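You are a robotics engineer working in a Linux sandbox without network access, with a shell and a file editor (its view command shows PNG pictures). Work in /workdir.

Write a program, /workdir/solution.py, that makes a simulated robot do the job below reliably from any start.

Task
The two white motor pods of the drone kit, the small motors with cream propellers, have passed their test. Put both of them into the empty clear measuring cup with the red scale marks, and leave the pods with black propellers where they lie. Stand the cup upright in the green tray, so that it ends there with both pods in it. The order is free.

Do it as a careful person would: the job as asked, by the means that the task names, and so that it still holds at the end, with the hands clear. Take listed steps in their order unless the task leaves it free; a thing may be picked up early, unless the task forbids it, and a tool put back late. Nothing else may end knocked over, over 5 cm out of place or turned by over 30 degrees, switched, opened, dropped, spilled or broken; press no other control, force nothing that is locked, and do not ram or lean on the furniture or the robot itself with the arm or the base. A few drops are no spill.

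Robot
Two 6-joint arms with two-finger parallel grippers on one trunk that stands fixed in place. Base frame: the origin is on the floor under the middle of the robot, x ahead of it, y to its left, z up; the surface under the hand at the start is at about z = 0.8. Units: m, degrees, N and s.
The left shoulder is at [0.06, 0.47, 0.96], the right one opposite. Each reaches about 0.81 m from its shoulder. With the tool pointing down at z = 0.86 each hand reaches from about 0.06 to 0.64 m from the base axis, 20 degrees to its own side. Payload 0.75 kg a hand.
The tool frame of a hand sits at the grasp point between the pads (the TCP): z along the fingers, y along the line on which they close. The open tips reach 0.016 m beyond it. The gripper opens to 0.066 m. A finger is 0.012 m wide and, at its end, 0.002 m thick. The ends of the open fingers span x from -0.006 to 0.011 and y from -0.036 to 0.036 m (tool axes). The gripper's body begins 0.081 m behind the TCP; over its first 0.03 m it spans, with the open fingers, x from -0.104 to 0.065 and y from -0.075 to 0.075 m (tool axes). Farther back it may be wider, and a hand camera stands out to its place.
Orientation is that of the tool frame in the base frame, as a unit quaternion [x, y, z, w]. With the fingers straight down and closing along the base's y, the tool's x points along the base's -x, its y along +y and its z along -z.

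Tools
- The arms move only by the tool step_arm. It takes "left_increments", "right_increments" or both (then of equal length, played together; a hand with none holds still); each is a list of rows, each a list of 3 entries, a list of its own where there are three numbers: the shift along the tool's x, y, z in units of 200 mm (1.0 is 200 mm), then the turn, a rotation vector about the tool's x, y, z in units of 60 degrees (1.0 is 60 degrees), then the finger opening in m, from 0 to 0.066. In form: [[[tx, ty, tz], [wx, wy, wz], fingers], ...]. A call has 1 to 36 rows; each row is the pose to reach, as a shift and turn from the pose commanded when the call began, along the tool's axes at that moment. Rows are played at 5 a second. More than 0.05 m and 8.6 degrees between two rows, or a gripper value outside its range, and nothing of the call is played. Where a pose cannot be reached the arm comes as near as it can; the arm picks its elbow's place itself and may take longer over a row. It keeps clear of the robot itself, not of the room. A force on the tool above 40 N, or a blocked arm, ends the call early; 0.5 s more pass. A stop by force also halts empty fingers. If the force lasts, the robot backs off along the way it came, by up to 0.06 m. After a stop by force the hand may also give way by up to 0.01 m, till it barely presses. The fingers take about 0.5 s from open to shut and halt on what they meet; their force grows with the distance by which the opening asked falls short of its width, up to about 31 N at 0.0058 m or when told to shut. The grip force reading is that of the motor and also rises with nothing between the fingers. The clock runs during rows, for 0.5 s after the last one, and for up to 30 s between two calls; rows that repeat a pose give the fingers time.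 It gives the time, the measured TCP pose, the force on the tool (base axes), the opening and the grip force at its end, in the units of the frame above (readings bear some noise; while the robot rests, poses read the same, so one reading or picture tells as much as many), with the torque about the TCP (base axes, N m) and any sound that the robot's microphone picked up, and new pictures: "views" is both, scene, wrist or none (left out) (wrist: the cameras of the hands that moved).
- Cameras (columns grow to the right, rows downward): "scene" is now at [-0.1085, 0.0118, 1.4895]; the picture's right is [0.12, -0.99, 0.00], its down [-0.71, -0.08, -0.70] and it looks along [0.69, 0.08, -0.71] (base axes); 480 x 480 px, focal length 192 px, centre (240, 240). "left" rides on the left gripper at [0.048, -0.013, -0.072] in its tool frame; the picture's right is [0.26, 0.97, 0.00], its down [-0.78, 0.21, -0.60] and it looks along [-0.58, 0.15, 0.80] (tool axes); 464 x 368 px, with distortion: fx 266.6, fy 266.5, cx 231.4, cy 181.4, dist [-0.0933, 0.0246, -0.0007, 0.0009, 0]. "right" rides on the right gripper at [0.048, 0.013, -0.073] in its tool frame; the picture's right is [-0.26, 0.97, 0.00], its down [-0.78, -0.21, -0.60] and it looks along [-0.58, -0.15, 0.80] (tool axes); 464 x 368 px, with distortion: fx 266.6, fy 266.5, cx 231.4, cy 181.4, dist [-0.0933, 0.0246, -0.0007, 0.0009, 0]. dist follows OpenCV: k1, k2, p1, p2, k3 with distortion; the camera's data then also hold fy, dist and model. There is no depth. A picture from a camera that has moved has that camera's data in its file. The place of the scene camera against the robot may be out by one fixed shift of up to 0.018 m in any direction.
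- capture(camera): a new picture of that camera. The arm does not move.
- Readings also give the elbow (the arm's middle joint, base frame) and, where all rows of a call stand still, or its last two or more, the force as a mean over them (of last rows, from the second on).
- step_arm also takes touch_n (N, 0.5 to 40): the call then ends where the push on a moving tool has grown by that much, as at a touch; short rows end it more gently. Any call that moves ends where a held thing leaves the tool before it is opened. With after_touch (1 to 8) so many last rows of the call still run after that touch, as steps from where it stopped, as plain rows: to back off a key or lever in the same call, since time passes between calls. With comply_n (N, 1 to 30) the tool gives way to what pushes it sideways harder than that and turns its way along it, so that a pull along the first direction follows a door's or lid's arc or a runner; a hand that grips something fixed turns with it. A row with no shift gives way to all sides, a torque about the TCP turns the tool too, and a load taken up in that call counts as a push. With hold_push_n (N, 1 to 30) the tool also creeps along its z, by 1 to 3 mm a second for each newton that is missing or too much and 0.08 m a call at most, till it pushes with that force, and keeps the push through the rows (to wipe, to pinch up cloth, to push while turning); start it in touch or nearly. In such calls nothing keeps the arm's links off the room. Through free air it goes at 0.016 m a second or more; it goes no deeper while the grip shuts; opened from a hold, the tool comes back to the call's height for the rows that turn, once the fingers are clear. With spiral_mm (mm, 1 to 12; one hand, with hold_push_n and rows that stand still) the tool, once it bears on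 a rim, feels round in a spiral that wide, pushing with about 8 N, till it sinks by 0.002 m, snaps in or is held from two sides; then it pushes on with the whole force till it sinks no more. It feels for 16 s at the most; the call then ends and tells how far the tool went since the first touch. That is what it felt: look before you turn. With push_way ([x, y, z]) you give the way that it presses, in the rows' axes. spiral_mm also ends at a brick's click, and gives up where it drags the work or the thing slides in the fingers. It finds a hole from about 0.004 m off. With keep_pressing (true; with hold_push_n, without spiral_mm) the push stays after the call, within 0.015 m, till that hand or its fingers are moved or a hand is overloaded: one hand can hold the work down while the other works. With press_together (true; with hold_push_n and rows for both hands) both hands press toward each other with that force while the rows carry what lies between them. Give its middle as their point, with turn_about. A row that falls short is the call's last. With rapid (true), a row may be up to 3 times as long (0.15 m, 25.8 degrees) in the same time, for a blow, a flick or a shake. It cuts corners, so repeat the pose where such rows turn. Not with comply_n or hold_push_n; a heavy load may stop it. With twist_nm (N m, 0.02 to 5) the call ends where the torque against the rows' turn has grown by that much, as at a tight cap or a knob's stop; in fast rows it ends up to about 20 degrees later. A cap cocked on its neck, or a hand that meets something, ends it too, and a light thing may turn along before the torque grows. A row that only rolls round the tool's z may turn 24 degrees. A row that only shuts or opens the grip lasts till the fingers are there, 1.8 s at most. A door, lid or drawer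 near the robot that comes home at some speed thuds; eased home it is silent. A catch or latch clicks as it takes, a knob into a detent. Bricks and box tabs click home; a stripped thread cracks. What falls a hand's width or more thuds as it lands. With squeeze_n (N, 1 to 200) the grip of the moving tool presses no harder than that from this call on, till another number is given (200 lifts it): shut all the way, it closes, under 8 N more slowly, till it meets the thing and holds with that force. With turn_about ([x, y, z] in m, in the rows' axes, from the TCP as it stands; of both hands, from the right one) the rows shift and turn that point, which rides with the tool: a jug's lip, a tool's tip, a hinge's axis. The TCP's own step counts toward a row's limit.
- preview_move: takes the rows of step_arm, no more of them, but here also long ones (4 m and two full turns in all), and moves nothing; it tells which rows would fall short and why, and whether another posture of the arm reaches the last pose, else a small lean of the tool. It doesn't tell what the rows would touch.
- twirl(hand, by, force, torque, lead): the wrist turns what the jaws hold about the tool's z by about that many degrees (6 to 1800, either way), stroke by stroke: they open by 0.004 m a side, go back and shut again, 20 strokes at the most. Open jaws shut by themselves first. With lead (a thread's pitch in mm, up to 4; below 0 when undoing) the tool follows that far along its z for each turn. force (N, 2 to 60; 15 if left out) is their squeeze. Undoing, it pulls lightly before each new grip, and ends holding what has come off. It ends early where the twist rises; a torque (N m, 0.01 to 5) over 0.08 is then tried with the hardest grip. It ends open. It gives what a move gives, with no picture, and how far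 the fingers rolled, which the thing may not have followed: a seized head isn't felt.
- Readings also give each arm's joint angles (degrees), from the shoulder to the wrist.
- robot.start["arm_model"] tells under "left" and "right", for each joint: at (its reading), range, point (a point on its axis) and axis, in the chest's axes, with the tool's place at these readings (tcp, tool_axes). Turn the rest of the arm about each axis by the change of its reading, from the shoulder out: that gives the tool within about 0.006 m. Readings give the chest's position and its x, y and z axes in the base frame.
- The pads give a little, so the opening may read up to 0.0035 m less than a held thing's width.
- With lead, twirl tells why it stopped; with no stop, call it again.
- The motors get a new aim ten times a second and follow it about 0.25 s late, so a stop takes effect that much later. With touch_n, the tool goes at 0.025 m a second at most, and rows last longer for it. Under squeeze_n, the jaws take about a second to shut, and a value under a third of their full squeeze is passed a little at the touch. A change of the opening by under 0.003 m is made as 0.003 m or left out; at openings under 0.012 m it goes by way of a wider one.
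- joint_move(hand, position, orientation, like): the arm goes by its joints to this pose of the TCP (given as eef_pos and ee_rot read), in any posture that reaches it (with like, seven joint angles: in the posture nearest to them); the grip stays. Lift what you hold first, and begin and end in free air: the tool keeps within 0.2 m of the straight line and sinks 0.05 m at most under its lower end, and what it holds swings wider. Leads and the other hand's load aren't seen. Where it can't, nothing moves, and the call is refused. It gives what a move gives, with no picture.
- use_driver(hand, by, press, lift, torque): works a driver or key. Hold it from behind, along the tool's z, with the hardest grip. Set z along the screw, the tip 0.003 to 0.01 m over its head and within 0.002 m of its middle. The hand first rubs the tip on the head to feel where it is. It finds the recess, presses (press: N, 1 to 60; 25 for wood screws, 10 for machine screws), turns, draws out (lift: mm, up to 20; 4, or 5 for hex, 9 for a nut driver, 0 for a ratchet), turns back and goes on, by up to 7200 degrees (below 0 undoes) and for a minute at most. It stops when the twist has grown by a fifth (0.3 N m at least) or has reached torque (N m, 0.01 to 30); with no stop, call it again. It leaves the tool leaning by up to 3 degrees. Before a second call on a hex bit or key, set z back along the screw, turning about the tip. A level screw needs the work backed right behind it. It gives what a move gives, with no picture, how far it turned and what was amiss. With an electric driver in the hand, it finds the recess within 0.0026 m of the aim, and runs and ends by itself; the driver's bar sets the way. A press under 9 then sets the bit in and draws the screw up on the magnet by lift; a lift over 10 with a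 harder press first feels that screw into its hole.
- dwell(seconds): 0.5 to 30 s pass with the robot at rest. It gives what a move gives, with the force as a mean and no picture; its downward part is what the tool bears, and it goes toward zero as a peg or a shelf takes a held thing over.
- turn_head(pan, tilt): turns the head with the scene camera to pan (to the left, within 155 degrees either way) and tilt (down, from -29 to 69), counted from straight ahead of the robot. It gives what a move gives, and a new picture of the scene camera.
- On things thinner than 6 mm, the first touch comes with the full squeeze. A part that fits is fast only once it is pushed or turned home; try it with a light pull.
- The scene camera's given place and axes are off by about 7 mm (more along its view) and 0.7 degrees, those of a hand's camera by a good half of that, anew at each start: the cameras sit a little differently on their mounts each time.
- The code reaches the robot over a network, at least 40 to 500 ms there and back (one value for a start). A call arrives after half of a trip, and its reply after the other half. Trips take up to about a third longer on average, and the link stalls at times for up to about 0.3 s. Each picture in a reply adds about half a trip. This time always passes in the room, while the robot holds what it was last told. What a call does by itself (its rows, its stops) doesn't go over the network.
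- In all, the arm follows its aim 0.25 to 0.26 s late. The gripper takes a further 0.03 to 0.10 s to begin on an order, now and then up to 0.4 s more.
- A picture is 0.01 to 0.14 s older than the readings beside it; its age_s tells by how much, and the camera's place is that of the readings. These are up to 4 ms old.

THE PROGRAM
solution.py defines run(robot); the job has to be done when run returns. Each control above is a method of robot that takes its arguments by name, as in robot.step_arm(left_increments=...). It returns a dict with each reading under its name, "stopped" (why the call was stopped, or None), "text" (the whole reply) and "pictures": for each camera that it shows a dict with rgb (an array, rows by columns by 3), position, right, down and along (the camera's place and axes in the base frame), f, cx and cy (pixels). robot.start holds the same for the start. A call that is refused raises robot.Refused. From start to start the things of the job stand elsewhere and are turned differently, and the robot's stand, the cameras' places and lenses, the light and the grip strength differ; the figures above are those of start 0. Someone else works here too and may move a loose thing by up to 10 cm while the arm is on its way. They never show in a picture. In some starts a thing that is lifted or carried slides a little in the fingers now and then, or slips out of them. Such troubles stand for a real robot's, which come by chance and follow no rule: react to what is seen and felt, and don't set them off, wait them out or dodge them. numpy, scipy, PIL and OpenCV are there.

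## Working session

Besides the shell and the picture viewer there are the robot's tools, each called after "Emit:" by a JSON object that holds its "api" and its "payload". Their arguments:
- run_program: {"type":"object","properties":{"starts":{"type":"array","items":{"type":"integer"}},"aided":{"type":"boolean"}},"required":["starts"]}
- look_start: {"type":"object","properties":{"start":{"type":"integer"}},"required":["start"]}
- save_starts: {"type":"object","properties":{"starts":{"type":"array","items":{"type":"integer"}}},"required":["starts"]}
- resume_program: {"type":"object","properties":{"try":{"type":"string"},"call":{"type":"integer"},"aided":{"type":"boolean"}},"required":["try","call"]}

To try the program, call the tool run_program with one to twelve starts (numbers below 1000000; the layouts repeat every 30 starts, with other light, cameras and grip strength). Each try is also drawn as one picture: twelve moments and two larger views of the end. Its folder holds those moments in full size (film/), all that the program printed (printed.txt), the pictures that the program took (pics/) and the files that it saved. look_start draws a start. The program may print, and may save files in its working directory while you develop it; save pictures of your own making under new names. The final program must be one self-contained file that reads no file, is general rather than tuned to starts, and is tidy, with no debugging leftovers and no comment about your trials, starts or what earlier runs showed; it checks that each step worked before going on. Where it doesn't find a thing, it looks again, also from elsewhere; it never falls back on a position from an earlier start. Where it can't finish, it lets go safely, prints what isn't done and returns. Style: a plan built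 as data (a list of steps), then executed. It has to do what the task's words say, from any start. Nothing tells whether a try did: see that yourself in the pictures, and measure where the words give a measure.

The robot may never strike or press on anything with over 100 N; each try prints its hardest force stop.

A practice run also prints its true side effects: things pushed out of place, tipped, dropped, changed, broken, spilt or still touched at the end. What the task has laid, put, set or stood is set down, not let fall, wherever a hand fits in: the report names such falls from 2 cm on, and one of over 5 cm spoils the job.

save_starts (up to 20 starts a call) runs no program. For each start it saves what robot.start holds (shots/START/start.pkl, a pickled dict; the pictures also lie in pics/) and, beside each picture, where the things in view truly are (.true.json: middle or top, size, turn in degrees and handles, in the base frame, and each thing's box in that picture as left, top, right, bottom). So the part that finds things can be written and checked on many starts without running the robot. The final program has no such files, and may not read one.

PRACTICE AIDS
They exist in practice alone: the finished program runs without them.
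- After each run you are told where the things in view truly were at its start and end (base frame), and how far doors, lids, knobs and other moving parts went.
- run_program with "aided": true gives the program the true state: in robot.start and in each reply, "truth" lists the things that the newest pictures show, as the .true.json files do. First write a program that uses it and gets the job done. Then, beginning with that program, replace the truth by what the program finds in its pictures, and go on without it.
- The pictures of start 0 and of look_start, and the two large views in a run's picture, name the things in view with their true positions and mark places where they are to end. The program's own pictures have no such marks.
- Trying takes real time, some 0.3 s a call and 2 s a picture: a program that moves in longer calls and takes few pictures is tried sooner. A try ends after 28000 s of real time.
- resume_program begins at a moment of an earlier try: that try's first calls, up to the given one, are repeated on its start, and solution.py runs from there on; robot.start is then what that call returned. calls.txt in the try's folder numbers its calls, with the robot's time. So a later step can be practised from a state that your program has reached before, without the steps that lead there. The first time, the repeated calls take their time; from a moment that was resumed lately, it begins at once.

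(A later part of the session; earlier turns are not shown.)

```bash
cd /workdir; cat src/d_cup.py src/e_pods.py
```

```text
# ---------------------------------------------------------------- the cup

CUP_HEIGHT, CUP_FOOT, CUP_RIM, CUP_WALL = 0.08, 0.0238, 0.029, 0.001


def cup_radius(height):
    return CUP_FOOT + (CUP_RIM - CUP_FOOT) * height / CUP_HEIGHT


class Cup:
    """The upright cup: the middle of its foot, and how well it showed there."""

    def __init__(self, place, score):
        self.place, self.score = place, score

    def balls(self):
        height, angle = every(np.linspace(0.004, CUP_HEIGHT - 0.001, 9), np.radians(np.arange(0, 360, 12)))
        radius = cup_radius(height) - 0.001
        return np.c_[self.place + np.c_[radius * np.cos(angle), radius * np.sin(angle), height], np.full(len(height), 0.001)]

    def shows(self, view):
        """How well one view shows edges, of any kind, close to the cup's; 1 if too little of it is in view to tell."""
        spots = table_grid(self.place, 0.003, 0.0004)[..., :2].reshape(-1, 2)
        step, seen = cup_edges(view, spots, self.place[2], 0.0, 96, 0.074)
        stretches = (np.tanh(step / 0.05) / (1 + (step / 0.9) ** 4) * seen).reshape(len(spots), -1, 24).mean(2)
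        share = np.abs(stretches).mean(1) / np.maximum(seen.mean(1), 0.1)
        return float(share.max()) if seen.mean(1).min() > 0.1 else 1.0


def cup_edges(view, spots, floor, reach, count, top):
    """For cups at these spots: how much darker it is inside their sides and near foot, and where that is in view."""
    if "light" not in view.cache:
        view.cache["light"] = cv2.GaussianBlur(np.log(view.rgb.astype(np.float32).max(-1) + 10), (0, 0), 0.7)
    to_camera = view.place[:2] - spots
    apart = np.linalg.norm(to_camera, axis=1)[:, None]
    graze = np.arccos(np.minimum(cup_radius(view.place[2] - floor) / np.maximum(apart, 1e-6), 1.0))
    side, foot = np.linspace(0.006, top, count), np.linspace(-0.85, 0.85, count)
    height = np.r_[side, side, 0 * foot]
    angle = np.arctan2(to_camera[:, 1:], to_camera[:, :1]) + graze * np.r_[np.ones(count), -np.ones(count), foot]
    margin = np.maximum(reach, 1.3 * np.hypot(apart, view.place[2] - floor - 0.04) / view.focal[0])
    ends = []
    for radius in (cup_radius(height) + margin, cup_radius(height) - margin):
        ends.append(view.project(np.stack([spots[:, :1] + radius * np.cos(angle), spots[:, 1:] + radius * np.sin(angle),
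                                           floor + height + 0 * angle], -1)))
    seen = view.sees(ends[0]) & view.sees(ends[1]) & (graze > 0.7)
    return sample(view.cache["light"], ends[0]) - sample(view.cache["light"], ends[1]), seen


def cup_score(views, spots, floor, reach, count):
    edges, share = 0.0, 0.0
    for view in views:
        step, seen = cup_edges(view, spots, floor, reach, count, 0.064)
        edges, share = edges + (np.tanh(step / 0.07) / (1 + (step / 0.55) ** 4) * seen).mean(1), share + seen.mean(1)
    return edges / (share + 0.5)


def refine_cup(views, spot, floor):
    for step in (0.001, 0.0003):
        spots = table_grid(spot, 3 * step, step)[..., :2].reshape(-1, 2)
        score = cup_score(views, spots, floor, 0.0, 20)
        weight = np.maximum(score - score.max() + 0.03, 0)
        spot = weight @ spots / weight.sum()
    return Cup(np.r_[spot, floor], float(score.max()))


def locate_cup(views, near, half, floor=TABLE):
    """The best place for the cup within a square."""
    spots = table_grid(near, half, 0.003)[..., :2]
    score = cup_score(views, spots.reshape(-1, 2), floor, 0.002, 6).reshape(spots.shape[:2])
    peaks = score == ndimage.maximum_filter(score, 3)
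    return max((refine_cup(views, spot, floor) for spot in spots[peaks][np.argsort(-score[peaks])[:8]]),
               key=lambda cup: cup.score)


# ---------------------------------------------------------------- the pods
# A pod's frame has its origin at the propeller's hub, z along the shaft and x toward the middle of the guard.

GUARD_RADIUS, GUARD_LEVEL, GUARD_SPAN, BLADE_LEVEL = 0.034, 0.002, 55.0, -0.0015
POD_MIDDLE, POD_BALANCE = np.array([0.015, 0.0, -0.0185]), np.array([0.003, 0.0, -0.018])
BODY = np.array([[-39, 3.9], [-36, 4.6], [-31, 5.1], [-26, 5.4], [-20, 5.5], [-15, 5.7], [-11, 3.7], [-7, 3.7]]) / 1000
LEAST_HELD = 0.2


def guard_arc(degrees):
    a = np.radians(degrees)
    return np.stack([GUARD_RADIUS * np.cos(a), GUARD_RADIUS * np.sin(a), GUARD_LEVEL + 0 * a], -1)


def struts(count):
    t = np.linspace(0.08, 0.96, count)[:, None]
    curve = np.hstack([(1 - t) ** 3, 3 * t * (1 - t) ** 2, 3 * t * t * (1 - t), t ** 3]) @ np.array(
        [[3.2, 6.2, -18.8], [11.3, 9.2, -14.4], [26.0, 14.1, -18.4], [30.0, 15.4, 1.2]]) / 1000
    return [curve, curve * [1, -1, 1]]


def sections(line, width, depth, across=(0.1, 1.0, 0.2)):
    """Elliptic cross-sections along a line: the middle and two half axes of each."""
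    way = unit(np.gradient(line, axis=0))
    second = unit(np.cross(way, across))
    return np.stack([line, np.cross(second, way) * np.reshape(width, (-1, 1)), second * np.reshape(depth, (-1, 1))], 1)


def guard_sections():
    arc = sections(guard_arc(np.linspace(1 - GUARD_SPAN, GUARD_SPAN - 1, 23)), 0.0016, 0.0007, UP)
    return np.concatenate([arc] + [sections(line, 0.0011, 0.0011) for line in struts(11)])


def body_sections():
    level = np.linspace(-0.036, -0.013, 10)
    radius = np.interp(level, BODY[:6, 0], BODY[:6, 1])
    hub = [[-0.001 * UP, 0.0027 * np.eye(3)[n], 0.0027 * np.eye(3)[n - 1]] for n in range(3)]
    return np.concatenate([sections(level[:, None] * UP, radius, radius), hub])


def clamp_sections(toward):
    """The black band round the body, on the side that faces this way."""
    a = np.arctan2(toward[1], toward[0]) + np.radians(np.linspace(-60, 60, 9))
    return sections(np.c_[0.0058 * np.cos(a), 0.0058 * np.sin(a), -0.0227 + 0 * a], 0.0006, 0.0006, UP)


def blade_sections(degrees):
    out = np.linspace(0.006, 0.027, 7)
    width = np.interp(out, [0.006, 0.013, 0.02, 0.027], [0.003, 0.0043, 0.0041, 0.0028])
    blade = sections(np.c_[out, 0 * out, BLADE_LEVEL + 0 * out], width, 0.0005, [0.0, 0.96, -0.28])
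    return np.concatenate([blade @ turn(2, degrees + half).T for half in (0, 180)])


def pod_balls(blade):
    """The pod as small balls (x, y, z, radius); the first 25 are the guard's arc, the last 16 the propeller."""
    out = np.r_[np.linspace(-0.0283, -0.005, 8), np.linspace(0.005, 0.0283, 8)]
    parts = [(guard_arc(np.linspace(-GUARD_SPAN, GUARD_SPAN, 25)), 0.0012), (np.concatenate(struts(13)), 0.0012),
             (BODY[:, :1] * UP, BODY[:, 1]), (-0.001 * UP[None], 0.0026),
             (out[:, None] * turn(2, blade)[:, 0] + BLADE_LEVEL * UP, 0.0022)]
    return np.concatenate([np.c_[middles, np.broadcast_to(radius, len(middles))] for middles, radius in parts])


def climb(score, spread, rounds, count=96):
    """Random search, from zeros, for the few numbers with the best score."""
    chance, mean, scatter = np.random.default_rng(0), np.zeros(len(spread)), np.diag(np.square(spread))
    for _ in range(rounds):
        tries = chance.multivariate_normal(mean, scatter, count, method="eigh")
        best = tries[np.argsort(-score(tries))[:count // 8]]
        scatter, mean = 0.45 * scatter + 0.55 * (best - mean).T @ (best - mean) / len(best), best.mean(0)
    return mean


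def dark_and_pale(view, blur):
    """Two measures of each pixel: one high for black things, one high for white and cream things."""
    if ("tones", blur) not in view.cache:
        r, g, b = np.moveaxis(view.rgb.astype(np.float32), -1, 0)
        tones = np.stack([-np.log(0.1 * r + 0.4 * g + 0.5 * b + 10), 1.6 * np.log(r + 20) - 0.6 * np.log(b + 20)], -1)
        view.cache["tones", blur] = cv2.GaussianBlur(tones, (0, 0), 0.55 * blur)
    return view.cache["tones", blur]


class Pod:
    """A motor pod: its pose, the angle of its propeller, its colour and how well its guard showed."""

    def __init__(self, place, axes, blade=0.0, white=None):
        self.place, self.axes, self.blade, self.white, self.score = place, axes, blade, white, 0.0

    def at(self, local):
        return self.place + local @ self.axes.T

    def balls(self):
        balls = pod_balls(self.blade)
        return np.c_[self.at(balls[:, :3]), balls[:, 3]]

    def copy(self):
        return Pod(self.place, self.axes, self.blade, self.white)

    def carried(self, pose):
        """The same pod, taken from the frame with this pose into the frame around it."""
        return Pod(pose[0] + pose[1] @ self.place, pose[1] @ self.axes, self.blade, self.white)

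    def nudged(self, by):
        axes = self.axes @ spin(by[..., 3:] / 0.025)
        return self.at(POD_MIDDLE) + by[..., :3] - axes @ POD_MIDDLE, axes

    def keep_near(self, spread, point=None):
        """A penalty for poses away from this one, and a stiffer one for moving a point that is held."""
        marks = np.array([[0.0, 0.0, -0.035], [0.02, 0.028, 0.0], [0.02, -0.028, 0.0]])
        if point is not None:
            marks = np.r_[marks, [(point - self.place) @ self.axes] * 6]
        start = self.at(marks)

        def penalty(places, axes):
            moved = np.linalg.norm(places[:, None] + marks @ flipped(axes) - start, axis=-1)
            return 0.008 * np.log1p((moved / spread) ** 2).sum(1)
        return penalty

    def outline(self, view, parts, blur):
        """Points just outside and just inside both edges of each cross-section, as this view sees it."""
        ray = parts[:, 0] - (view.place - self.place) @ self.axes
        across = unit(np.cross(unit(np.cross(parts[:, 1], parts[:, 2])), ray))
        half = np.hypot((across * parts[:, 1]).sum(1), (across * parts[:, 2]).sum(1))
        pixel = blur * np.linalg.norm(ray, axis=1) / view.focal[0]
        inside, outside = np.maximum(half - pixel, 0), np.maximum(half, 0.6 * pixel) + pixel
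        return (parts[:, 0] + np.stack([-outside, -inside, inside, outside])[..., None] * across).astype(np.float32)

    def matcher(self, views, parts, pale, blur):
        """A function that tells for many nudges how well these parts then stand out from their background."""
        outlines = [self.outline(view, parts, blur).reshape(-1, 3) for view in views]

        def match(by):
            places, axes = self.nudged(by)
            total, count = 0.0, 0.0
            for view, outline in zip(views, outlines):
                local = outline @ (flipped(axes) @ view.axes).astype(np.float32)
                local += ((places - view.place) @ view.axes)[:, None]
                uv = view.pixels(local).reshape(len(by), 4, -1, 2)
                tones = sample(dark_and_pale(view, blur), uv)
                tone = np.where(pale, tones[..., 1], tones[..., 0])
                a, b = np.tanh(2 * (tone[:, 1] - tone[:, 0])), np.tanh(2 * (tone[:, 2] - tone[:, 3]))
                seen = view.sees(uv[:, 0]) & view.sees(uv[:, 3])
                total, count = total + ((a + b + 2 * np.minimum(a, b)) / 4 * seen).mean(1), count + seen.mean(1)
            return total / (0.75 * count + 0.25 * max(count.max(), 0.4 * len(views)))
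        return match

    def shows(self, views, parts, pale):
        return float(self.matcher(views, parts, pale, 1)(np.zeros((1, 6)))[0])

    def parts(self):
        parts = guard_sections()
        guard = len(parts)
        if self.white is not None:
            parts = np.concatenate([parts, body_sections(), blade_sections(self.blade)])
        return parts, (np.arange(len(parts)) >= guard) & bool(self.white)

    def fit(self, views, blurs=(2, 1), penalty=lambda places, axes: 0.0):
        for blur in blurs:
            match = self.matcher(views, *self.parts(), blur)
            by = climb(lambda by: match(by) - penalty(*self.nudged(by)), [0.0006 * blur] * 6,
                       7 if len(views) > 3 else 16)
            self.place, self.axes = self.nudged(by)
        self.score = self.shows(views, guard_sections(), False)
        return self

    def is_clear(self, views):
        """Whether guard, body and propeller all show where this pose puts them."""
        rest = self.shows(views, body_sections(), self.white) + self.shows(views, blade_sections(self.blade), self.white)
        return self.score > 0.2 and rest > 0.3 and self.score + rest > 0.65

    def overlaps(self, other):
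        if np.linalg.norm(self.place - other.place) < 0.006:
            return True
        return (cKDTree(other.balls()[:, :3]).query(self.balls()[:60, :3])[0] < 0.003).mean() > 0.35

    def find_blade(self, views, white, angles):
        """The best of these propeller angles for a pod of this colour, and how well it shows."""
        scores = [self.shows(views, blade_sections(angle), white) for angle in angles]
        return float(angles[np.argmax(scores)]), max(scores)

    def find_colour(self, views):
        found = {white: self.find_blade(views, white, np.arange(-90, 90, 6)) for white in (True, False)}
        self.white = max(found, key=lambda white: found[white][1] + self.shows(views, body_sections(), white))
        self.blade, _ = self.find_blade(views, self.white, found[self.white][0] + np.arange(-4, 5, 2))


class Pinched(Pod):
    """A white pod in the tool frame, held by its guard, which can slide and roll between the pads but stays between them."""

    SLACK = np.array([0.0015, 0.0004, 0.001, 0.002, 0.003])

    def __init__(self, pod):
        degrees = np.arange(-GUARD_SPAN, GUARD_SPAN + 1)
        arc = pod.at(guard_arc(degrees))
        nearest = np.argmin(np.abs(arc[:, 0]) + 0.3 * np.abs(arc[:, 2] - TIP + 0.003))
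        flatten = spin(np.cross(pod.axes[:, 2], [0.0, np.sign(pod.axes[1, 2]), 0.0]))
        super().__init__(arc[nearest] * [1, 0, 1] + flatten @ (pod.place - arc[nearest]), flatten @ pod.axes, pod.blade, True)
        self.pinched = degrees[nearest]

    def nudged(self, by):
        pivot, tangent = self.at(guard_arc(self.pinched)), self.axes @ turn(2, self.pinched)[:, 1]
        swing = spin(by[..., 3:4] / 0.03 * np.eye(3)[1]) @ spin(by[..., 4:5] / 0.03 * tangent)
        return pivot + by[..., :3] + swing @ (self.place - pivot), swing @ self.axes

    def follow(self, view):
        """Take the pose that a view, given in the tool frame, shows, if it shows the pod at all."""
        body, total = body_sections(), np.zeros(5)
        parts = [(guard_sections(), False, 2), (clamp_sections((view.place - self.place) @ self.axes), False, 2),
                 (body[:-3], True, 2), (body[-3:], True, 1)]
        for blur in (5, 3, 1.7, 1):
            matchers = [(self.matcher([view], part, pale, blur), weight / 7) for part, pale, weight in parts]

            def match(by):
                return sum(weight * matcher(by) for matcher, weight in matchers)
            total += climb(lambda by: match(total + by) - 0.03 * np.log1p(((total + by) / self.SLACK) ** 2).sum(1),
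                           self.SLACK * blur / 3.5, 9, 160)
        self.score = float(match(total[None])[0])
        if self.score > LEAST_HELD:
            self.place, self.axes = self.nudged(total)


def balls_of(things):
    return np.concatenate([np.zeros((0, 4))] + [thing.balls() for thing in things])


def thin_dark_lines(view):
    if "lines" not in view.cache:
        dark = dark_and_pale(view, 1)[..., 0]
        around = cv2.morphologyEx(dark, cv2.MORPH_OPEN, cv2.getStructuringElement(cv2.MORPH_ELLIPSE, (7, 7)))
        view.cache["lines"] = np.clip((dark - around - 0.06) / 0.4, 0, 1)
    return view.cache["lines"]


def unexplained_lines(view, pods):
    """The thin dark lines of a view, with those that belong to known pods played down."""
    lines = thin_dark_lines(view)
    return np.where(view.cover(balls_of(pods), 0.001), np.minimum(lines, np.float32(0.3)), lines)


def guess_guards(views, low, high, known, count, chance):
    """Likely poses of guards in a box: arcs through the places that look dark and thin from all sides."""
    step = 0.0013
    grid = np.stack(np.meshgrid(*[np.arange(a, b, step, np.float32) for a, b in zip(low, high)], indexing="ij"), -1)
    total, seen = 0.0, 0
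    for view in views:
        uv = view.project(grid)
        visible = view.sees(uv)
        total, seen = total + visible * sample(unexplained_lines(view, known), uv), seen + visible
    volume = (total / np.maximum(seen + 0.3, 0.5 * len(views) + 1)).astype(np.float32)
    wide = np.pad(np.maximum(volume, ndimage.maximum_filter(volume, 3) - 0.15) ** 2, 1)

    def value(points):
        index = np.clip(np.rint((points - low) / step).astype(int) + 1, 0, np.array(wide.shape) - 1)
        return wide[index[..., 0], index[..., 1], index[..., 2]]

    peaks = np.flatnonzero(volume >= ndimage.maximum_filter(volume, 3) - 0.04)
    points = grid.reshape(-1, 3)[peaks[np.argsort(-volume.ravel()[peaks])[:1500]]]
    pairs = cKDTree(points).query_pairs(0.054, output_type="ndarray")
    a, b = points[pairs[chance.permutation(len(pairs))[:200000]].T]
    half = np.linalg.norm(b - a, axis=1) / 2
    a, b, half = (v[half > 0.018][:40000] for v in (a, b, half))
    y = unit(b - a)
    first, swing = unit(np.cross(y, chance.normal(size=y.shape))), np.radians(np.arange(0, 360, 15))[:, None, None]
    x = np.cos(swing) * first + np.sin(swing) * np.cross(y, first)
    hubs = (a + b) / 2 - x * np.sqrt(GUARD_RADIUS ** 2 - half ** 2)[:, None]
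    x, y, hubs = x.reshape(-1, 3), np.broadcast_to(y, x.shape).reshape(-1, 3), hubs.reshape(-1, 3)
    for degrees, keep in (([-14, 0, 14], 30000), (np.linspace(-40, 40, 15), 1500)):
        score = sum(value(hubs + along * x + across * y) for along, across, _ in guard_arc(np.array(degrees, float)))
        x, y, hubs = (v[np.argsort(-score)[:keep]] for v in (x, y, hubs))
    turns = np.array([turn(2, degrees) @ turn(0, flip) for degrees in range(-24, 25, 4) for flip in (0, 180)])
    axes = (np.stack([x, y, np.cross(x, y)], -1)[:, None] @ turns).reshape(-1, 3, 3)
    places = np.repeat(hubs, len(turns), 0) - GUARD_LEVEL * axes[..., 2]
    score = value(places[:, None] + guard_sections()[:, 0] @ flipped(axes)).mean(1)
    score[places[:, 2] + np.minimum(axes[:, 2, 2] * BODY[0, 0], 0) < TABLE - 0.004] = 0
    guesses = []
    while len(guesses) < count and len(score) and score.max() > 0:
        best = np.argmax(score)
        guesses.append(Pod(places[best], axes[best]))
        score[(np.linalg.norm(places - places[best], axis=1) < 0.008) & (angle_between(axes, axes[best]) < 22)] = 0
    return guesses


def confirm_pods(views, guesses, known):
    """Those guesses that turn out to be further pods."""
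    pods = list(known)
    for pod in sorted((guess.fit(views, (2,)) for guess in guesses), key=lambda pod: -pod.score):
        if pod.score > 0.1 and not any(pod.overlaps(other) for other in pods):
            pod.fit(views, (1,)).find_colour(views)
            if pod.fit(views, (1.5, 1)).is_clear(views) and not any(pod.overlaps(other) for other in pods):
                pods.append(pod)
    return pods[len(known):]


def recognise_pods(views, expected):
    """The pods that show about where they are expected."""
    return confirm_pods(views, [Pod(pod.place, pod.axes).fit(views, (4, 3)) for pod in expected], [])


def detect_pods(views, middle, half, levels, known, most=4):
    """Further pods within a box, apart from those already known."""
    low, high = np.r_[middle[:2] - half, TABLE + levels[0]], np.r_[middle[:2] + half, TABLE + levels[1]]
    pods, chance, misses = [], np.random.default_rng(0), 0
    while misses < 2 and len(pods) < most:
        found = confirm_pods(views, guess_guards(views, low, high, known + pods, 12, chance), known + pods)
        pods, misses = pods + found, misses + (not found)
    return sorted(pods, key=lambda pod: -pod.score)[:max(most, 0)]
```

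```bash
cd /workdir; cat src/f_bench.py src/g_plans.py; cat dev/xlib.py dev/dbg.py dev/mk.sh dev/lg.sh
```

```text
# ---------------------------------------------------------------- searching the bench

TRAY_SIZE, TRAY_HEIGHT, TRAY_FLOOR = np.array([0.12, 0.085]), 0.022, 0.003


def mosaic(views, grid, measure):
    """Weighted sum over the views of a measure of their pixels at each point of a grid, and the sum of the weights."""
    total, seen = 0.0, 0.0
    for view in views:
        uv, offset = view.project(grid), grid - view.place
        distance = np.linalg.norm(offset, axis=-1)
        weight = view.sees(uv) * (offset @ view.axes[:, 2] > 0.3 * distance) * (offset[..., 2] / distance) ** 4
        total, seen = total + sample(measure(view).astype(np.float32), uv) * weight, seen + weight
    return total, seen


def small_cream_things(view):
    r, g, b = np.moveaxis(view.rgb.astype(np.float32) + 5, -1, 0)
    pale = dark_and_pale(view, 1)[..., 1]
    small = pale - cv2.morphologyEx(pale, cv2.MORPH_OPEN, cv2.getStructuringElement(cv2.MORPH_ELLIPSE, (13, 13)))
    return np.clip(small / 0.6 - 0.4, 0, 1) * (r > b) * (r < 1.5 * g) * (g < 1.1 * r)


def thin_black_things(view):
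    return thin_dark_lines(view) * np.clip(2 - view.rgb.max(-1) / 45, 0, 1)


def likely_pod_spots(views, middle, half):
    """Places where thin black and small cream things lie together, likeliest first."""
    grid, promise = table_grid(middle, half, 0.002, TABLE + 0.02), 1.0
    for measure in (thin_black_things, small_cream_things):
        total, seen = (cv2.GaussianBlur(a, (0, 0), 10) for a in mosaic(views, grid, measure))
        promise = promise * total / (seen + 0.1)
    promise = cv2.GaussianBlur(promise, (0, 0), 14)
    peaks = (promise == ndimage.maximum_filter(promise, 41)) & (promise > 0)
    return list(grid[peaks][np.argsort(-promise[peaks])])


def green_things(view):
    r, g, b = np.moveaxis(view.rgb.astype(np.float32) + 4, -1, 0)
    return np.clip((np.minimum(g / r - 0.1, g / b) - 1.05) / 0.15, 0, 1)


class Tray:
    def __init__(self, place, yaw, score):
        self.place, self.yaw, self.score = place, yaw, score

    def spare(self, cup):
        """Gap between the foot of a cup at this place and the nearest wall (below zero: not inside)."""
        local = (cup - self.place) @ turn(2, self.yaw)
        return (TRAY_SIZE / 2 - 0.003 - np.abs(local[:2])).min() - CUP_FOOT

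    def balls(self):
        edge = np.linspace(-0.5, 0.5, 13)
        rim = np.concatenate([np.c_[edge, 0 * edge + side][:, ::order] for side in (-0.5, 0.5) for order in (1, -1)])
        local = np.c_[rim * TRAY_SIZE, np.full(len(rim), TRAY_HEIGHT - 0.002)]
        return np.c_[self.place + local @ turn(2, self.yaw).T, np.full(len(rim), 0.002)]

    def shows(self, view):
        """How well the green in one view agrees with the tray's outline there; 1 if too little of it is in view to tell."""
        grid = table_grid(self.place, 0.12, 0.003, TABLE + TRAY_HEIGHT)
        beyond = [(np.abs((points - self.place) @ turn(2, self.yaw))[..., :2] - TRAY_SIZE / 2).max(-1) for points in
                  (grid, view.place + (grid - view.place) * (view.place[2] - TABLE) / (view.place[2] - grid[..., 2:]))]
        uv = view.project(grid)
        seen, green = view.sees(uv) & ((grid - view.place) @ view.axes[:, 2] > 0.02), sample(green_things(view), uv) > 0.3
        inside, outside = seen & (beyond[0] < -0.003), seen & (np.minimum(*beyond) > 0.012)
        either = inside.sum() + (green & outside).sum()
        return (green & inside).sum() / either if either > 40 else 1.0


def locate_tray(views, near, half):
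    """The best place within a square for a green rectangle of the tray's size with nothing green around it."""
    grid = table_grid(near, half + 0.09, 0.002, TABLE + 0.6 * TRAY_HEIGHT)
    green, seen = mosaic(views, grid, green_things)
    green, seen = green / (seen + 0.02), seen / (seen + 0.02)
    patch, scores, yaws = table_grid(np.zeros(2), 0.09, 0.002), [], np.arange(0, 180, 3)
    for yaw in yaws:
        beyond = (np.abs(patch @ turn(2, yaw))[..., :2] - TRAY_SIZE / 2).max(-1)
        shares = []
        for band in (beyond < 0) & (beyond > -0.02), (beyond > 0) & (beyond < 0.014):
            total, count = (cv2.filter2D(a, -1, band / band.sum())[45:-45, 45:-45] for a in (green, seen))
            shares.append(total / np.maximum(count, 0.5))
        scores.append(shares[0] - shares[1])
    scores = np.array(scores)
    best = np.unravel_index(scores.argmax(), scores.shape)[0]
    weight = np.maximum(scores[best] - scores.max() + 0.04, 0)
    place = np.average(grid[45:-45, 45:-45].reshape(-1, 3), 0, weight.ravel())
    return Tray(np.r_[place[:2], TABLE], float(yaws[best]), float(scores.max()))


# ---------------------------------------------------------------- choosing grasps and releases

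PINCH_OPENING, RELEASE_OPENING, STAND_OFF = 0.016, 0.010, 0.03


def clearance(places, axes, opening, balls):
    """For each tool pose the least distance between the hand and these balls."""
    if not len(balls) or not len(places):
        return np.full(len(places), 1.0)
    return np.array([(hand_clearance((balls[:, :3] - place) @ frame, opening) - balls[:, 3]).min()
                     for place, frame in zip(places, axes)])


def plan_pinch(arm, pod, obstacles, least_gap):
    """The tool pose that pinches one end of a pod's guard, with the pod's body in view of the camera, or None."""
    end, where, slant, depth = every([-1, 1], [45, 48, 51], np.radians(np.arange(55, 131, 5)), [0.004, 0.005])
    ahead, closing = np.c_[np.cos(slant), -end * np.sin(slant), 0 * end], -end[:, None] * UP
    axes = pod.axes @ np.stack([np.cross(closing, ahead), closing, ahead], -1)
    places = pod.at(guard_arc(end * where) + ahead * (depth - TIP)[:, None])
    backs = [places - back * axes[..., 2] for back in (0.0, 0.5 * STAND_OFF, STAND_OFF)]
    room = np.min([arm.ease(spots, axes) for spots in (places, backs[2], places + 0.07 * UP)], 0)
    fingers, body = hand_heights(places, axes, PINCH_OPENING)
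    fine = np.flatnonzero((room > 3) & (fingers > 0.003) & (body > 0.025) & (axes[:, 2, 2] < -0.1))
    others = np.min([clearance(spots[fine], axes[fine], PINCH_OPENING, obstacles) for spots in backs], 0)
    own = np.min([clearance(places[fine], axes[fine], opening, pod.balls()[25:]) for opening in (0.003, PINCH_OPENING)], 0)
    score = 1000 * np.minimum(others, 0.005) + 1500 * np.minimum(own, 0.002) + 0.25 * np.minimum(room[fine], 16)
    score += (500 * depth - 0.15 * np.abs(where - 48) - 2.5 * np.abs(slant - np.pi / 2))[fine]
    score[(others < least_gap) | (own < -0.002)] = -np.inf
    return (places[fine[score.argmax()]], axes[fine[score.argmax()]]) if np.isfinite(score).any() else None


def plan_lift(pod, obstacles):
    """The upward direction in which a pod comes free of its neighbours best."""
    azimuth, tilt = every(np.arange(0, 360, 30), [0, 12, 24, 36])
    ways = (turn(2, azimuth) @ turn(1, tilt))[..., 2]
    if not len(obstacles):
        return UP
    balls, tree = pod.balls(), cKDTree(obstacles[:, :3])
    apart, nearest = tree.query(balls[:, :3] + ways[:, None, None] * np.linspace(0.003, 0.045, 15)[:, None, None])
    gaps = (apart - balls[:, 3] - obstacles[nearest, 3]).min(-1)
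    return ways[np.argmax(np.minimum(gaps, 0.004).mean(1) - 0.00002 * tilt)]


BALL_SIZES = np.array([1.2, 2.2, 4.0, 5.8])


def rest_heights(contents):
    """For balls of each size, on a millimetre grid round the cup's axis: the height at which they come to rest."""
    x, y = np.meshgrid(np.arange(-110, 111.0), np.arange(-110, 111.0), indexing="ij")
    out, maps = np.hypot(x, y), []
    foot, rim, top = 1000 * (CUP_FOOT - CUP_WALL), 1000 * (CUP_RIM - CUP_WALL), 1000 * CUP_HEIGHT
    for size in BALL_SIZES + 0.5:
        on_rim = top + 0.8 * np.sqrt(np.maximum(size ** 2 - np.maximum(np.abs(out - rim - 0.5) - 0.5, 0) ** 2, 0))
        height = np.where(out < rim - size, (out + size - foot) * top / (rim - foot), np.where(out < rim + 1 + size, on_rim, 0))
        for ball in contents:
            overlap = (size + ball[3]) ** 2 - (x - ball[0]) ** 2 - (y - ball[1]) ** 2
            height = np.where(overlap > 0, np.maximum(height, ball[2] + 0.8 * np.sqrt(np.abs(overlap))), height)
        maps.append(height)
    return np.array(maps, np.float32)


class Release:
    """Finds how a held pod (given in the tool frame) sinks deepest into the cup, beside what is already there."""

    def __init__(self, arm, held, cup, contents, obstacles):
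        self.arm, self.held, self.cup, self.obstacles = arm, held, cup, obstacles
        heights = rest_heights(1000 * (balls_of(contents) - np.r_[cup.place, 0]))
        self.windows = np.lib.stride_tricks.sliding_window_view(heights, (35, 35), (1, 2))
        back, across, side = every([0.001, 0.004, 0.007, 0.01, 0.014, 0.018, 0.024], np.linspace(-1, 1, 5), [-1, 1])
        half, outer = (np.interp(back, FINGER[:, 0], FINGER[:, n]) for n in (1, 3))
        fingers = np.c_[across * (half - 0.001), side * (RELEASE_OPENING / 2 + outer - 0.0014), TIP - back, 0 * back + 0.0012]
        self.balance = held.at(POD_BALANCE)
        self.balls = 1000 * (np.r_[held.balls(), fingers] - np.r_[self.balance, 0])

    def room(self, axes):
        """Joint room with these tool axes, from over the cup down into it and out again."""
        places = self.cup.place + 0.07 * UP - axes @ self.balance
        room = np.min([self.arm.ease(places + way, axes) for way in (0.0, 0.07 * UP, -0.04 * axes[..., 2])], 0)
        return np.where((hand_heights(places, axes, RELEASE_OPENING)[1] > 0.025) & (axes[..., 2, 2] < -0.17), room, -90)

    def sink(self, axes):
        """For these tool axes: the cost (about the pod's height in millimetres) of the best place, and that place."""
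        points = self.balls[:, :3] @ axes.T
        cell, size = np.rint(points[:, :2]).astype(int) + 110 - 17, np.abs(self.balls[:, 3:] - BALL_SIZES).argmin(1)
        height = (self.windows[size, cell[:, 0], cell[:, 1]] - points[:, 2, None, None].astype(np.float32)).max(0)
        height = cv2.GaussianBlur(height, (0, 0), 1.2)
        x, y = np.mgrid[-17:18, -17:18]
        middle = 1000 * axes @ (self.held.at(POD_MIDDLE) - self.balance)
        cost = height + 0.5 * middle[2] + np.maximum(np.hypot(x, y) - 14, 0)
        cost += np.maximum(np.hypot(x + middle[0], y + middle[1]) - 14, 0)
        best = np.unravel_index(cost.argmin(), cost.shape)
        return cost[best], self.cup.place + np.array([x[best], y[best], height[best]]) / 1000 - axes @ self.balance

    def best(self, axes, extra):
        """The best tool pose with one of these tool axes, each with an extra cost."""
        room, found = self.room(axes), []
        for n in np.flatnonzero(room > 4):
            cost, place = self.sink(axes[n])
            found.append((cost + extra[n] + 0.2 * max(12 - room[n], 0), place, axes[n]))
        for _, place, frame in sorted(found, key=lambda entry: entry[0]):
            if clearance([place, place - 0.04 * frame[:, 2]], [frame] * 2, RELEASE_OPENING, self.obstacles).min() > 0.01:
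                return place, frame
        raise Trouble("no way to bring a pod into the cup")

    def anywhere(self, first):
        """The best pose of all; for the first pod, one that leaves the arm room to turn for the second."""
        yaw, forth, sideways = every(np.arange(0, 360, 10), np.radians(np.arange(-32, 33, 8)), np.radians(np.arange(6, 47, 8)))
        hand = np.sign(self.held.axes[1, 2])
        axes = turn(2, yaw) @ spin(np.c_[-hand * sideways, forth, 0 * yaw]) @ self.held.axes.T
        later = np.min([self.room(turn(2, hand * degrees) @ axes) for degrees in (-45, -25, 10)], 0)
        return self.best(axes, first * 0.15 * np.clip(20 - later, 0, 30))

    def near(self, axes, degrees):
        """The best pose with tool axes close to these."""
        turns = np.radians(np.transpose(every(*[[-degrees, 0, degrees]] * 3)))
        return self.best(spin(turns) @ axes, 4 * np.linalg.norm(turns, axis=1))


CUP_LIFT = TRAY_HEIGHT + 0.014


def plan_carry(arm, cup, goal, contents, obstacles, walls):
    """Tool poses that take the cup from the side and set it down at the goal, turned as suits the arm."""
    height, tilt, roll, azimuth = every([0.04, 0.046, 0.052], np.arange(35, 76, 5), [0, 180], np.arange(0, 360, 10))
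    axes = tool_axes(azimuth, tilt, roll)
    ends = [place + height[:, None] * UP for place in (cup.place, goal)]
    rooms = [np.min([arm.ease(places + way, axes) for way in (0.0, CUP_LIFT * UP, -0.06 * axes[..., 2])], 0) for places in ends]
    rooms[0][hand_heights(ends[0], axes, WIDE_OPEN)[1] < 0.012] = -90
    own, found = balls_of([cup] + contents), []
    for n in np.flatnonzero(rooms[0] > 4):
        way_in = ends[0][n] - np.arange(0, 0.07, 0.015)[:, None] * axes[n, :, 2]
        gap = min(clearance(way_in, [axes[n]] * 5, WIDE_OPEN, np.r_[own, obstacles]).min(),
                  clearance(way_in[:1], [axes[n]], 2 * cup_radius(height[n]), balls_of(contents))[0] + 0.001)
        for m in range(n - n % 36, n - n % 36 + 36):
            turned = abs((azimuth[m] - azimuth[n] + 180) % 360 - 180)
            if gap > -0.001 and rooms[1][m] > 2 and turned <= 90:
                score = 2000 * min(gap, 0.004) + 0.3 * min(rooms[0][n], 15) + 0.4 * min(rooms[1][m], 15) + 100 * height[n]
                found.append((score - 0.02 * turned, n, m))
    for _, n, m in sorted(found, reverse=True)[:3000]:
        start, end = (ends[0][n] + CUP_LIFT * UP, axes[n]), (ends[1][m] + CUP_LIFT * UP, axes[m])
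        way = arm.eye.joints_for(*between(start, end, np.linspace(0, 1, 40)))
        if joint_room(way).min() > 2 and np.abs(np.diff(way, axis=0)).max() < 9:
            if clearance([ends[1][m]], [axes[m]], WIDE_OPEN, walls)[0] > 0.004:
                return (ends[0][n], axes[n]), (ends[1][m], axes[m])
    raise Trouble("no way to carry the cup to the tray")

import pickle
LOG=[]
def PRINT(*a):
    with open('out.txt','a') as f: print(*a,file=f)
np.set_printoptions(suppress=True,linewidth=200,precision=4)
class Spy:
    def __init__(s,robot): s.r=robot; s.start=robot.start; s.Refused=robot.Refused; s.last=robot.start; s.n=0; s.where={}; s.truth=robot.start.get('truth',[])
    def __getattr__(s,name):
        f=getattr(s.r,name)
        def g(**kw):
            r=f(**kw); s.n+=1; LOG.append((name,dict(r),kw))
            if 'left_eef_pos' in r: s.last=r
            if r.get('stopped'): PRINT('STOPPED',s.n,r['stopped'][:90],r.get('left_grip_width'),np.round(r.get('left_joint angles',[])))
            for k in r:
                if 'sound' in k or 'heard' in k or 'micro' in k: PRINT('SOUND',s.n,k,r[k])
            if 'out of reach' in r.get('text','') or 'short' in r.get('text',''): PRINT('SHORT',s.n,[l for l in r['text'].split('\n') if 'short' in l or 'reach' in l])
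            if r.get('truth'):
                s.truth=r['truth']
                for t in s.truth:
                    if t['name'] in ('measuring cup','pass tray'):
                        o=s.where.get(t['name']); s.where[t['name']]=t['centre']
                        if o and np.abs(np.subtract(o,t['centre'])).max()>.0025: PRINT('   ## moved',s.n,t['name'],o,t['centre'],t.get('tilt'))
            return r
        return g
def save(): pickle.dump(LOG,open('log.pkl','wb'))
def tell(spy,names=('white','measuring cup','propeller')):
    for t in spy.truth:
        if any(n in t['name'] for n in names): PRINT('   ',{k:v for k,v in t.items() if k in('name','centre','size','yaw','tilt','axis','now','foot_top_z')})
def rep(tag,arm,pose=None):
    h=arm.pose; r=arm.robot.last
    PRINT(arm.robot.n,tag,h[0],'' if pose is None else ('err',((h[0]-pose[0])*1000).round(1),round(float(angle_between(h[1],pose[1])),1)),'w',arm.width,arm.squeeze,'F',r[arm.side+'_ft_force'],'q',arm.q.round(0))
import time,traceback
_run=run; STATE={}
def _fmt(v):
    if isinstance(v,Pod):
        j=STATE['job']; c=j.cup_hint if j.cup_hint is not None else np.zeros(3)
        s='<%s hub %s z %s b %.0f s %.2f'%('W' if v.white else 'b',v.place.round(4),v.axes[:,2].round(2),v.blade,v.score)
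        if np.linalg.norm((v.place-c)[:2])<.06: s+=' mid %s com %s up %s'%(((v.at(POD_MIDDLE)-c)*1000).round(),((v.at(POD_BALANCE)-c)*1000).round(),v.axes[2].round(2))
        return s+'>'
    if isinstance(v,list): return ''.join('\n      '+_fmt(x) for x in v) if v and isinstance(v[0],Pod) else str([_fmt(x) for x in v])
    if isinstance(v,float): return '%.4g'%v
    return str(v)
NOTES=[]
def _plain(v): return [_plain(x) for x in v] if isinstance(v,list) else dict(v.__dict__) if isinstance(v,(Pod,Cup,Tray)) else v
def note(*values):
    NOTES.append((STATE['spy'].n,_plain(list(values))))
    spy=STATE['spy']; PRINT(spy.n,'t%.0f'%spy.last['t'],*[_fmt(v) for v in values])
    if values[0] in ('release','contents','shut','shut on cup'):
        c=next((t for t in spy.truth if t['name']=='measuring cup'),None)
        if c: PRINT('      TRUE cup',c['centre'],c.get('tilt'),[((np.array(t['centre'])-c['centre']+[0,0,.04])*1000).round().tolist() for t in spy.truth if 'white clock' in t['name']])
    if values[0] in ('release','held','ready') and spy.truth:
        j=STATE['job']; c=next((t for t in spy.truth if t['name']=='measuring cup'),None); pod=values[1]
        P=[t for t in spy.truth if t['name']=='propeller']
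        if c and P and j.cup is not None:
            off=j.cup.place+[0,0,.04]-c['centre']; p=min(P,key=lambda t:np.linalg.norm(t['centre']+off-pod.place)); T=j.arm.pose[1]
            PRINT('      hub err(tool)',((p['centre']+off-pod.place)@T*1000).round(1),'axis err',np.degrees(np.cross(pod.axes[:,2],unit(p['axis']))@T).round(1),'q',j.arm.q.round())
_init=Job.__init__
def _spy_init(self,robot): STATE['job']=self; _init(self,robot)
Job.__init__=_spy_init
_print=print
def print(*a,**k):
    _print(*a,**k)
    if 'file' not in k: PRINT('PRINT',*a)
_add=Eye.add
def _spy_add(self,*a,**k):
    v=_add(self,*a,**k); v.call=STATE['spy'].n; v.truth=STATE['spy'].truth; return v
Eye.add=_spy_add
def run(robot):
    spy=STATE['spy']=Spy(robot); pickle.dump(dict(robot.start),open('start.pkl','wb')); t=time.process_time()
    try: _run(spy)
    except Exception: PRINT(traceback.format_exc()); _print('CRASH')
    finally:
        PRINT('end',spy.n,spy.last['t'],'cpu',time.process_time()-t,STATE['job'].eye.errors); save(); e=STATE['job'].eye
        pickle.dump(dict(errors=e.errors,poses={v.call:(v.place,v.axes) for v in e.views},notes=NOTES),open('eye.pkl','wb'))
#!/bin/sh
cd /workdir/dev; cat ../src/[a-y]_*.py xlib.py "$@" > ../solution.py
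#!/bin/sh
# compact log
sed -e 's/held <W hub.*> \([0-9.e-]*\) \([0-9.e-]*\)$/held \1 w \2/' -e 's/<\([Wb]\) hub \[\([^]]*\)\] z \[[^]]*\]/<\1 \2/g' -e 's/ com \[[^]]*\]//g' -e 's/ q \[.*//' "../runs/$1/out.txt" | grep -v "STEP" | cut -c1-${2:-140} | awk '/hub err/{printf " %s",$0;next}{printf "\n%s",$0}' | sed 's/   */ /g'
```

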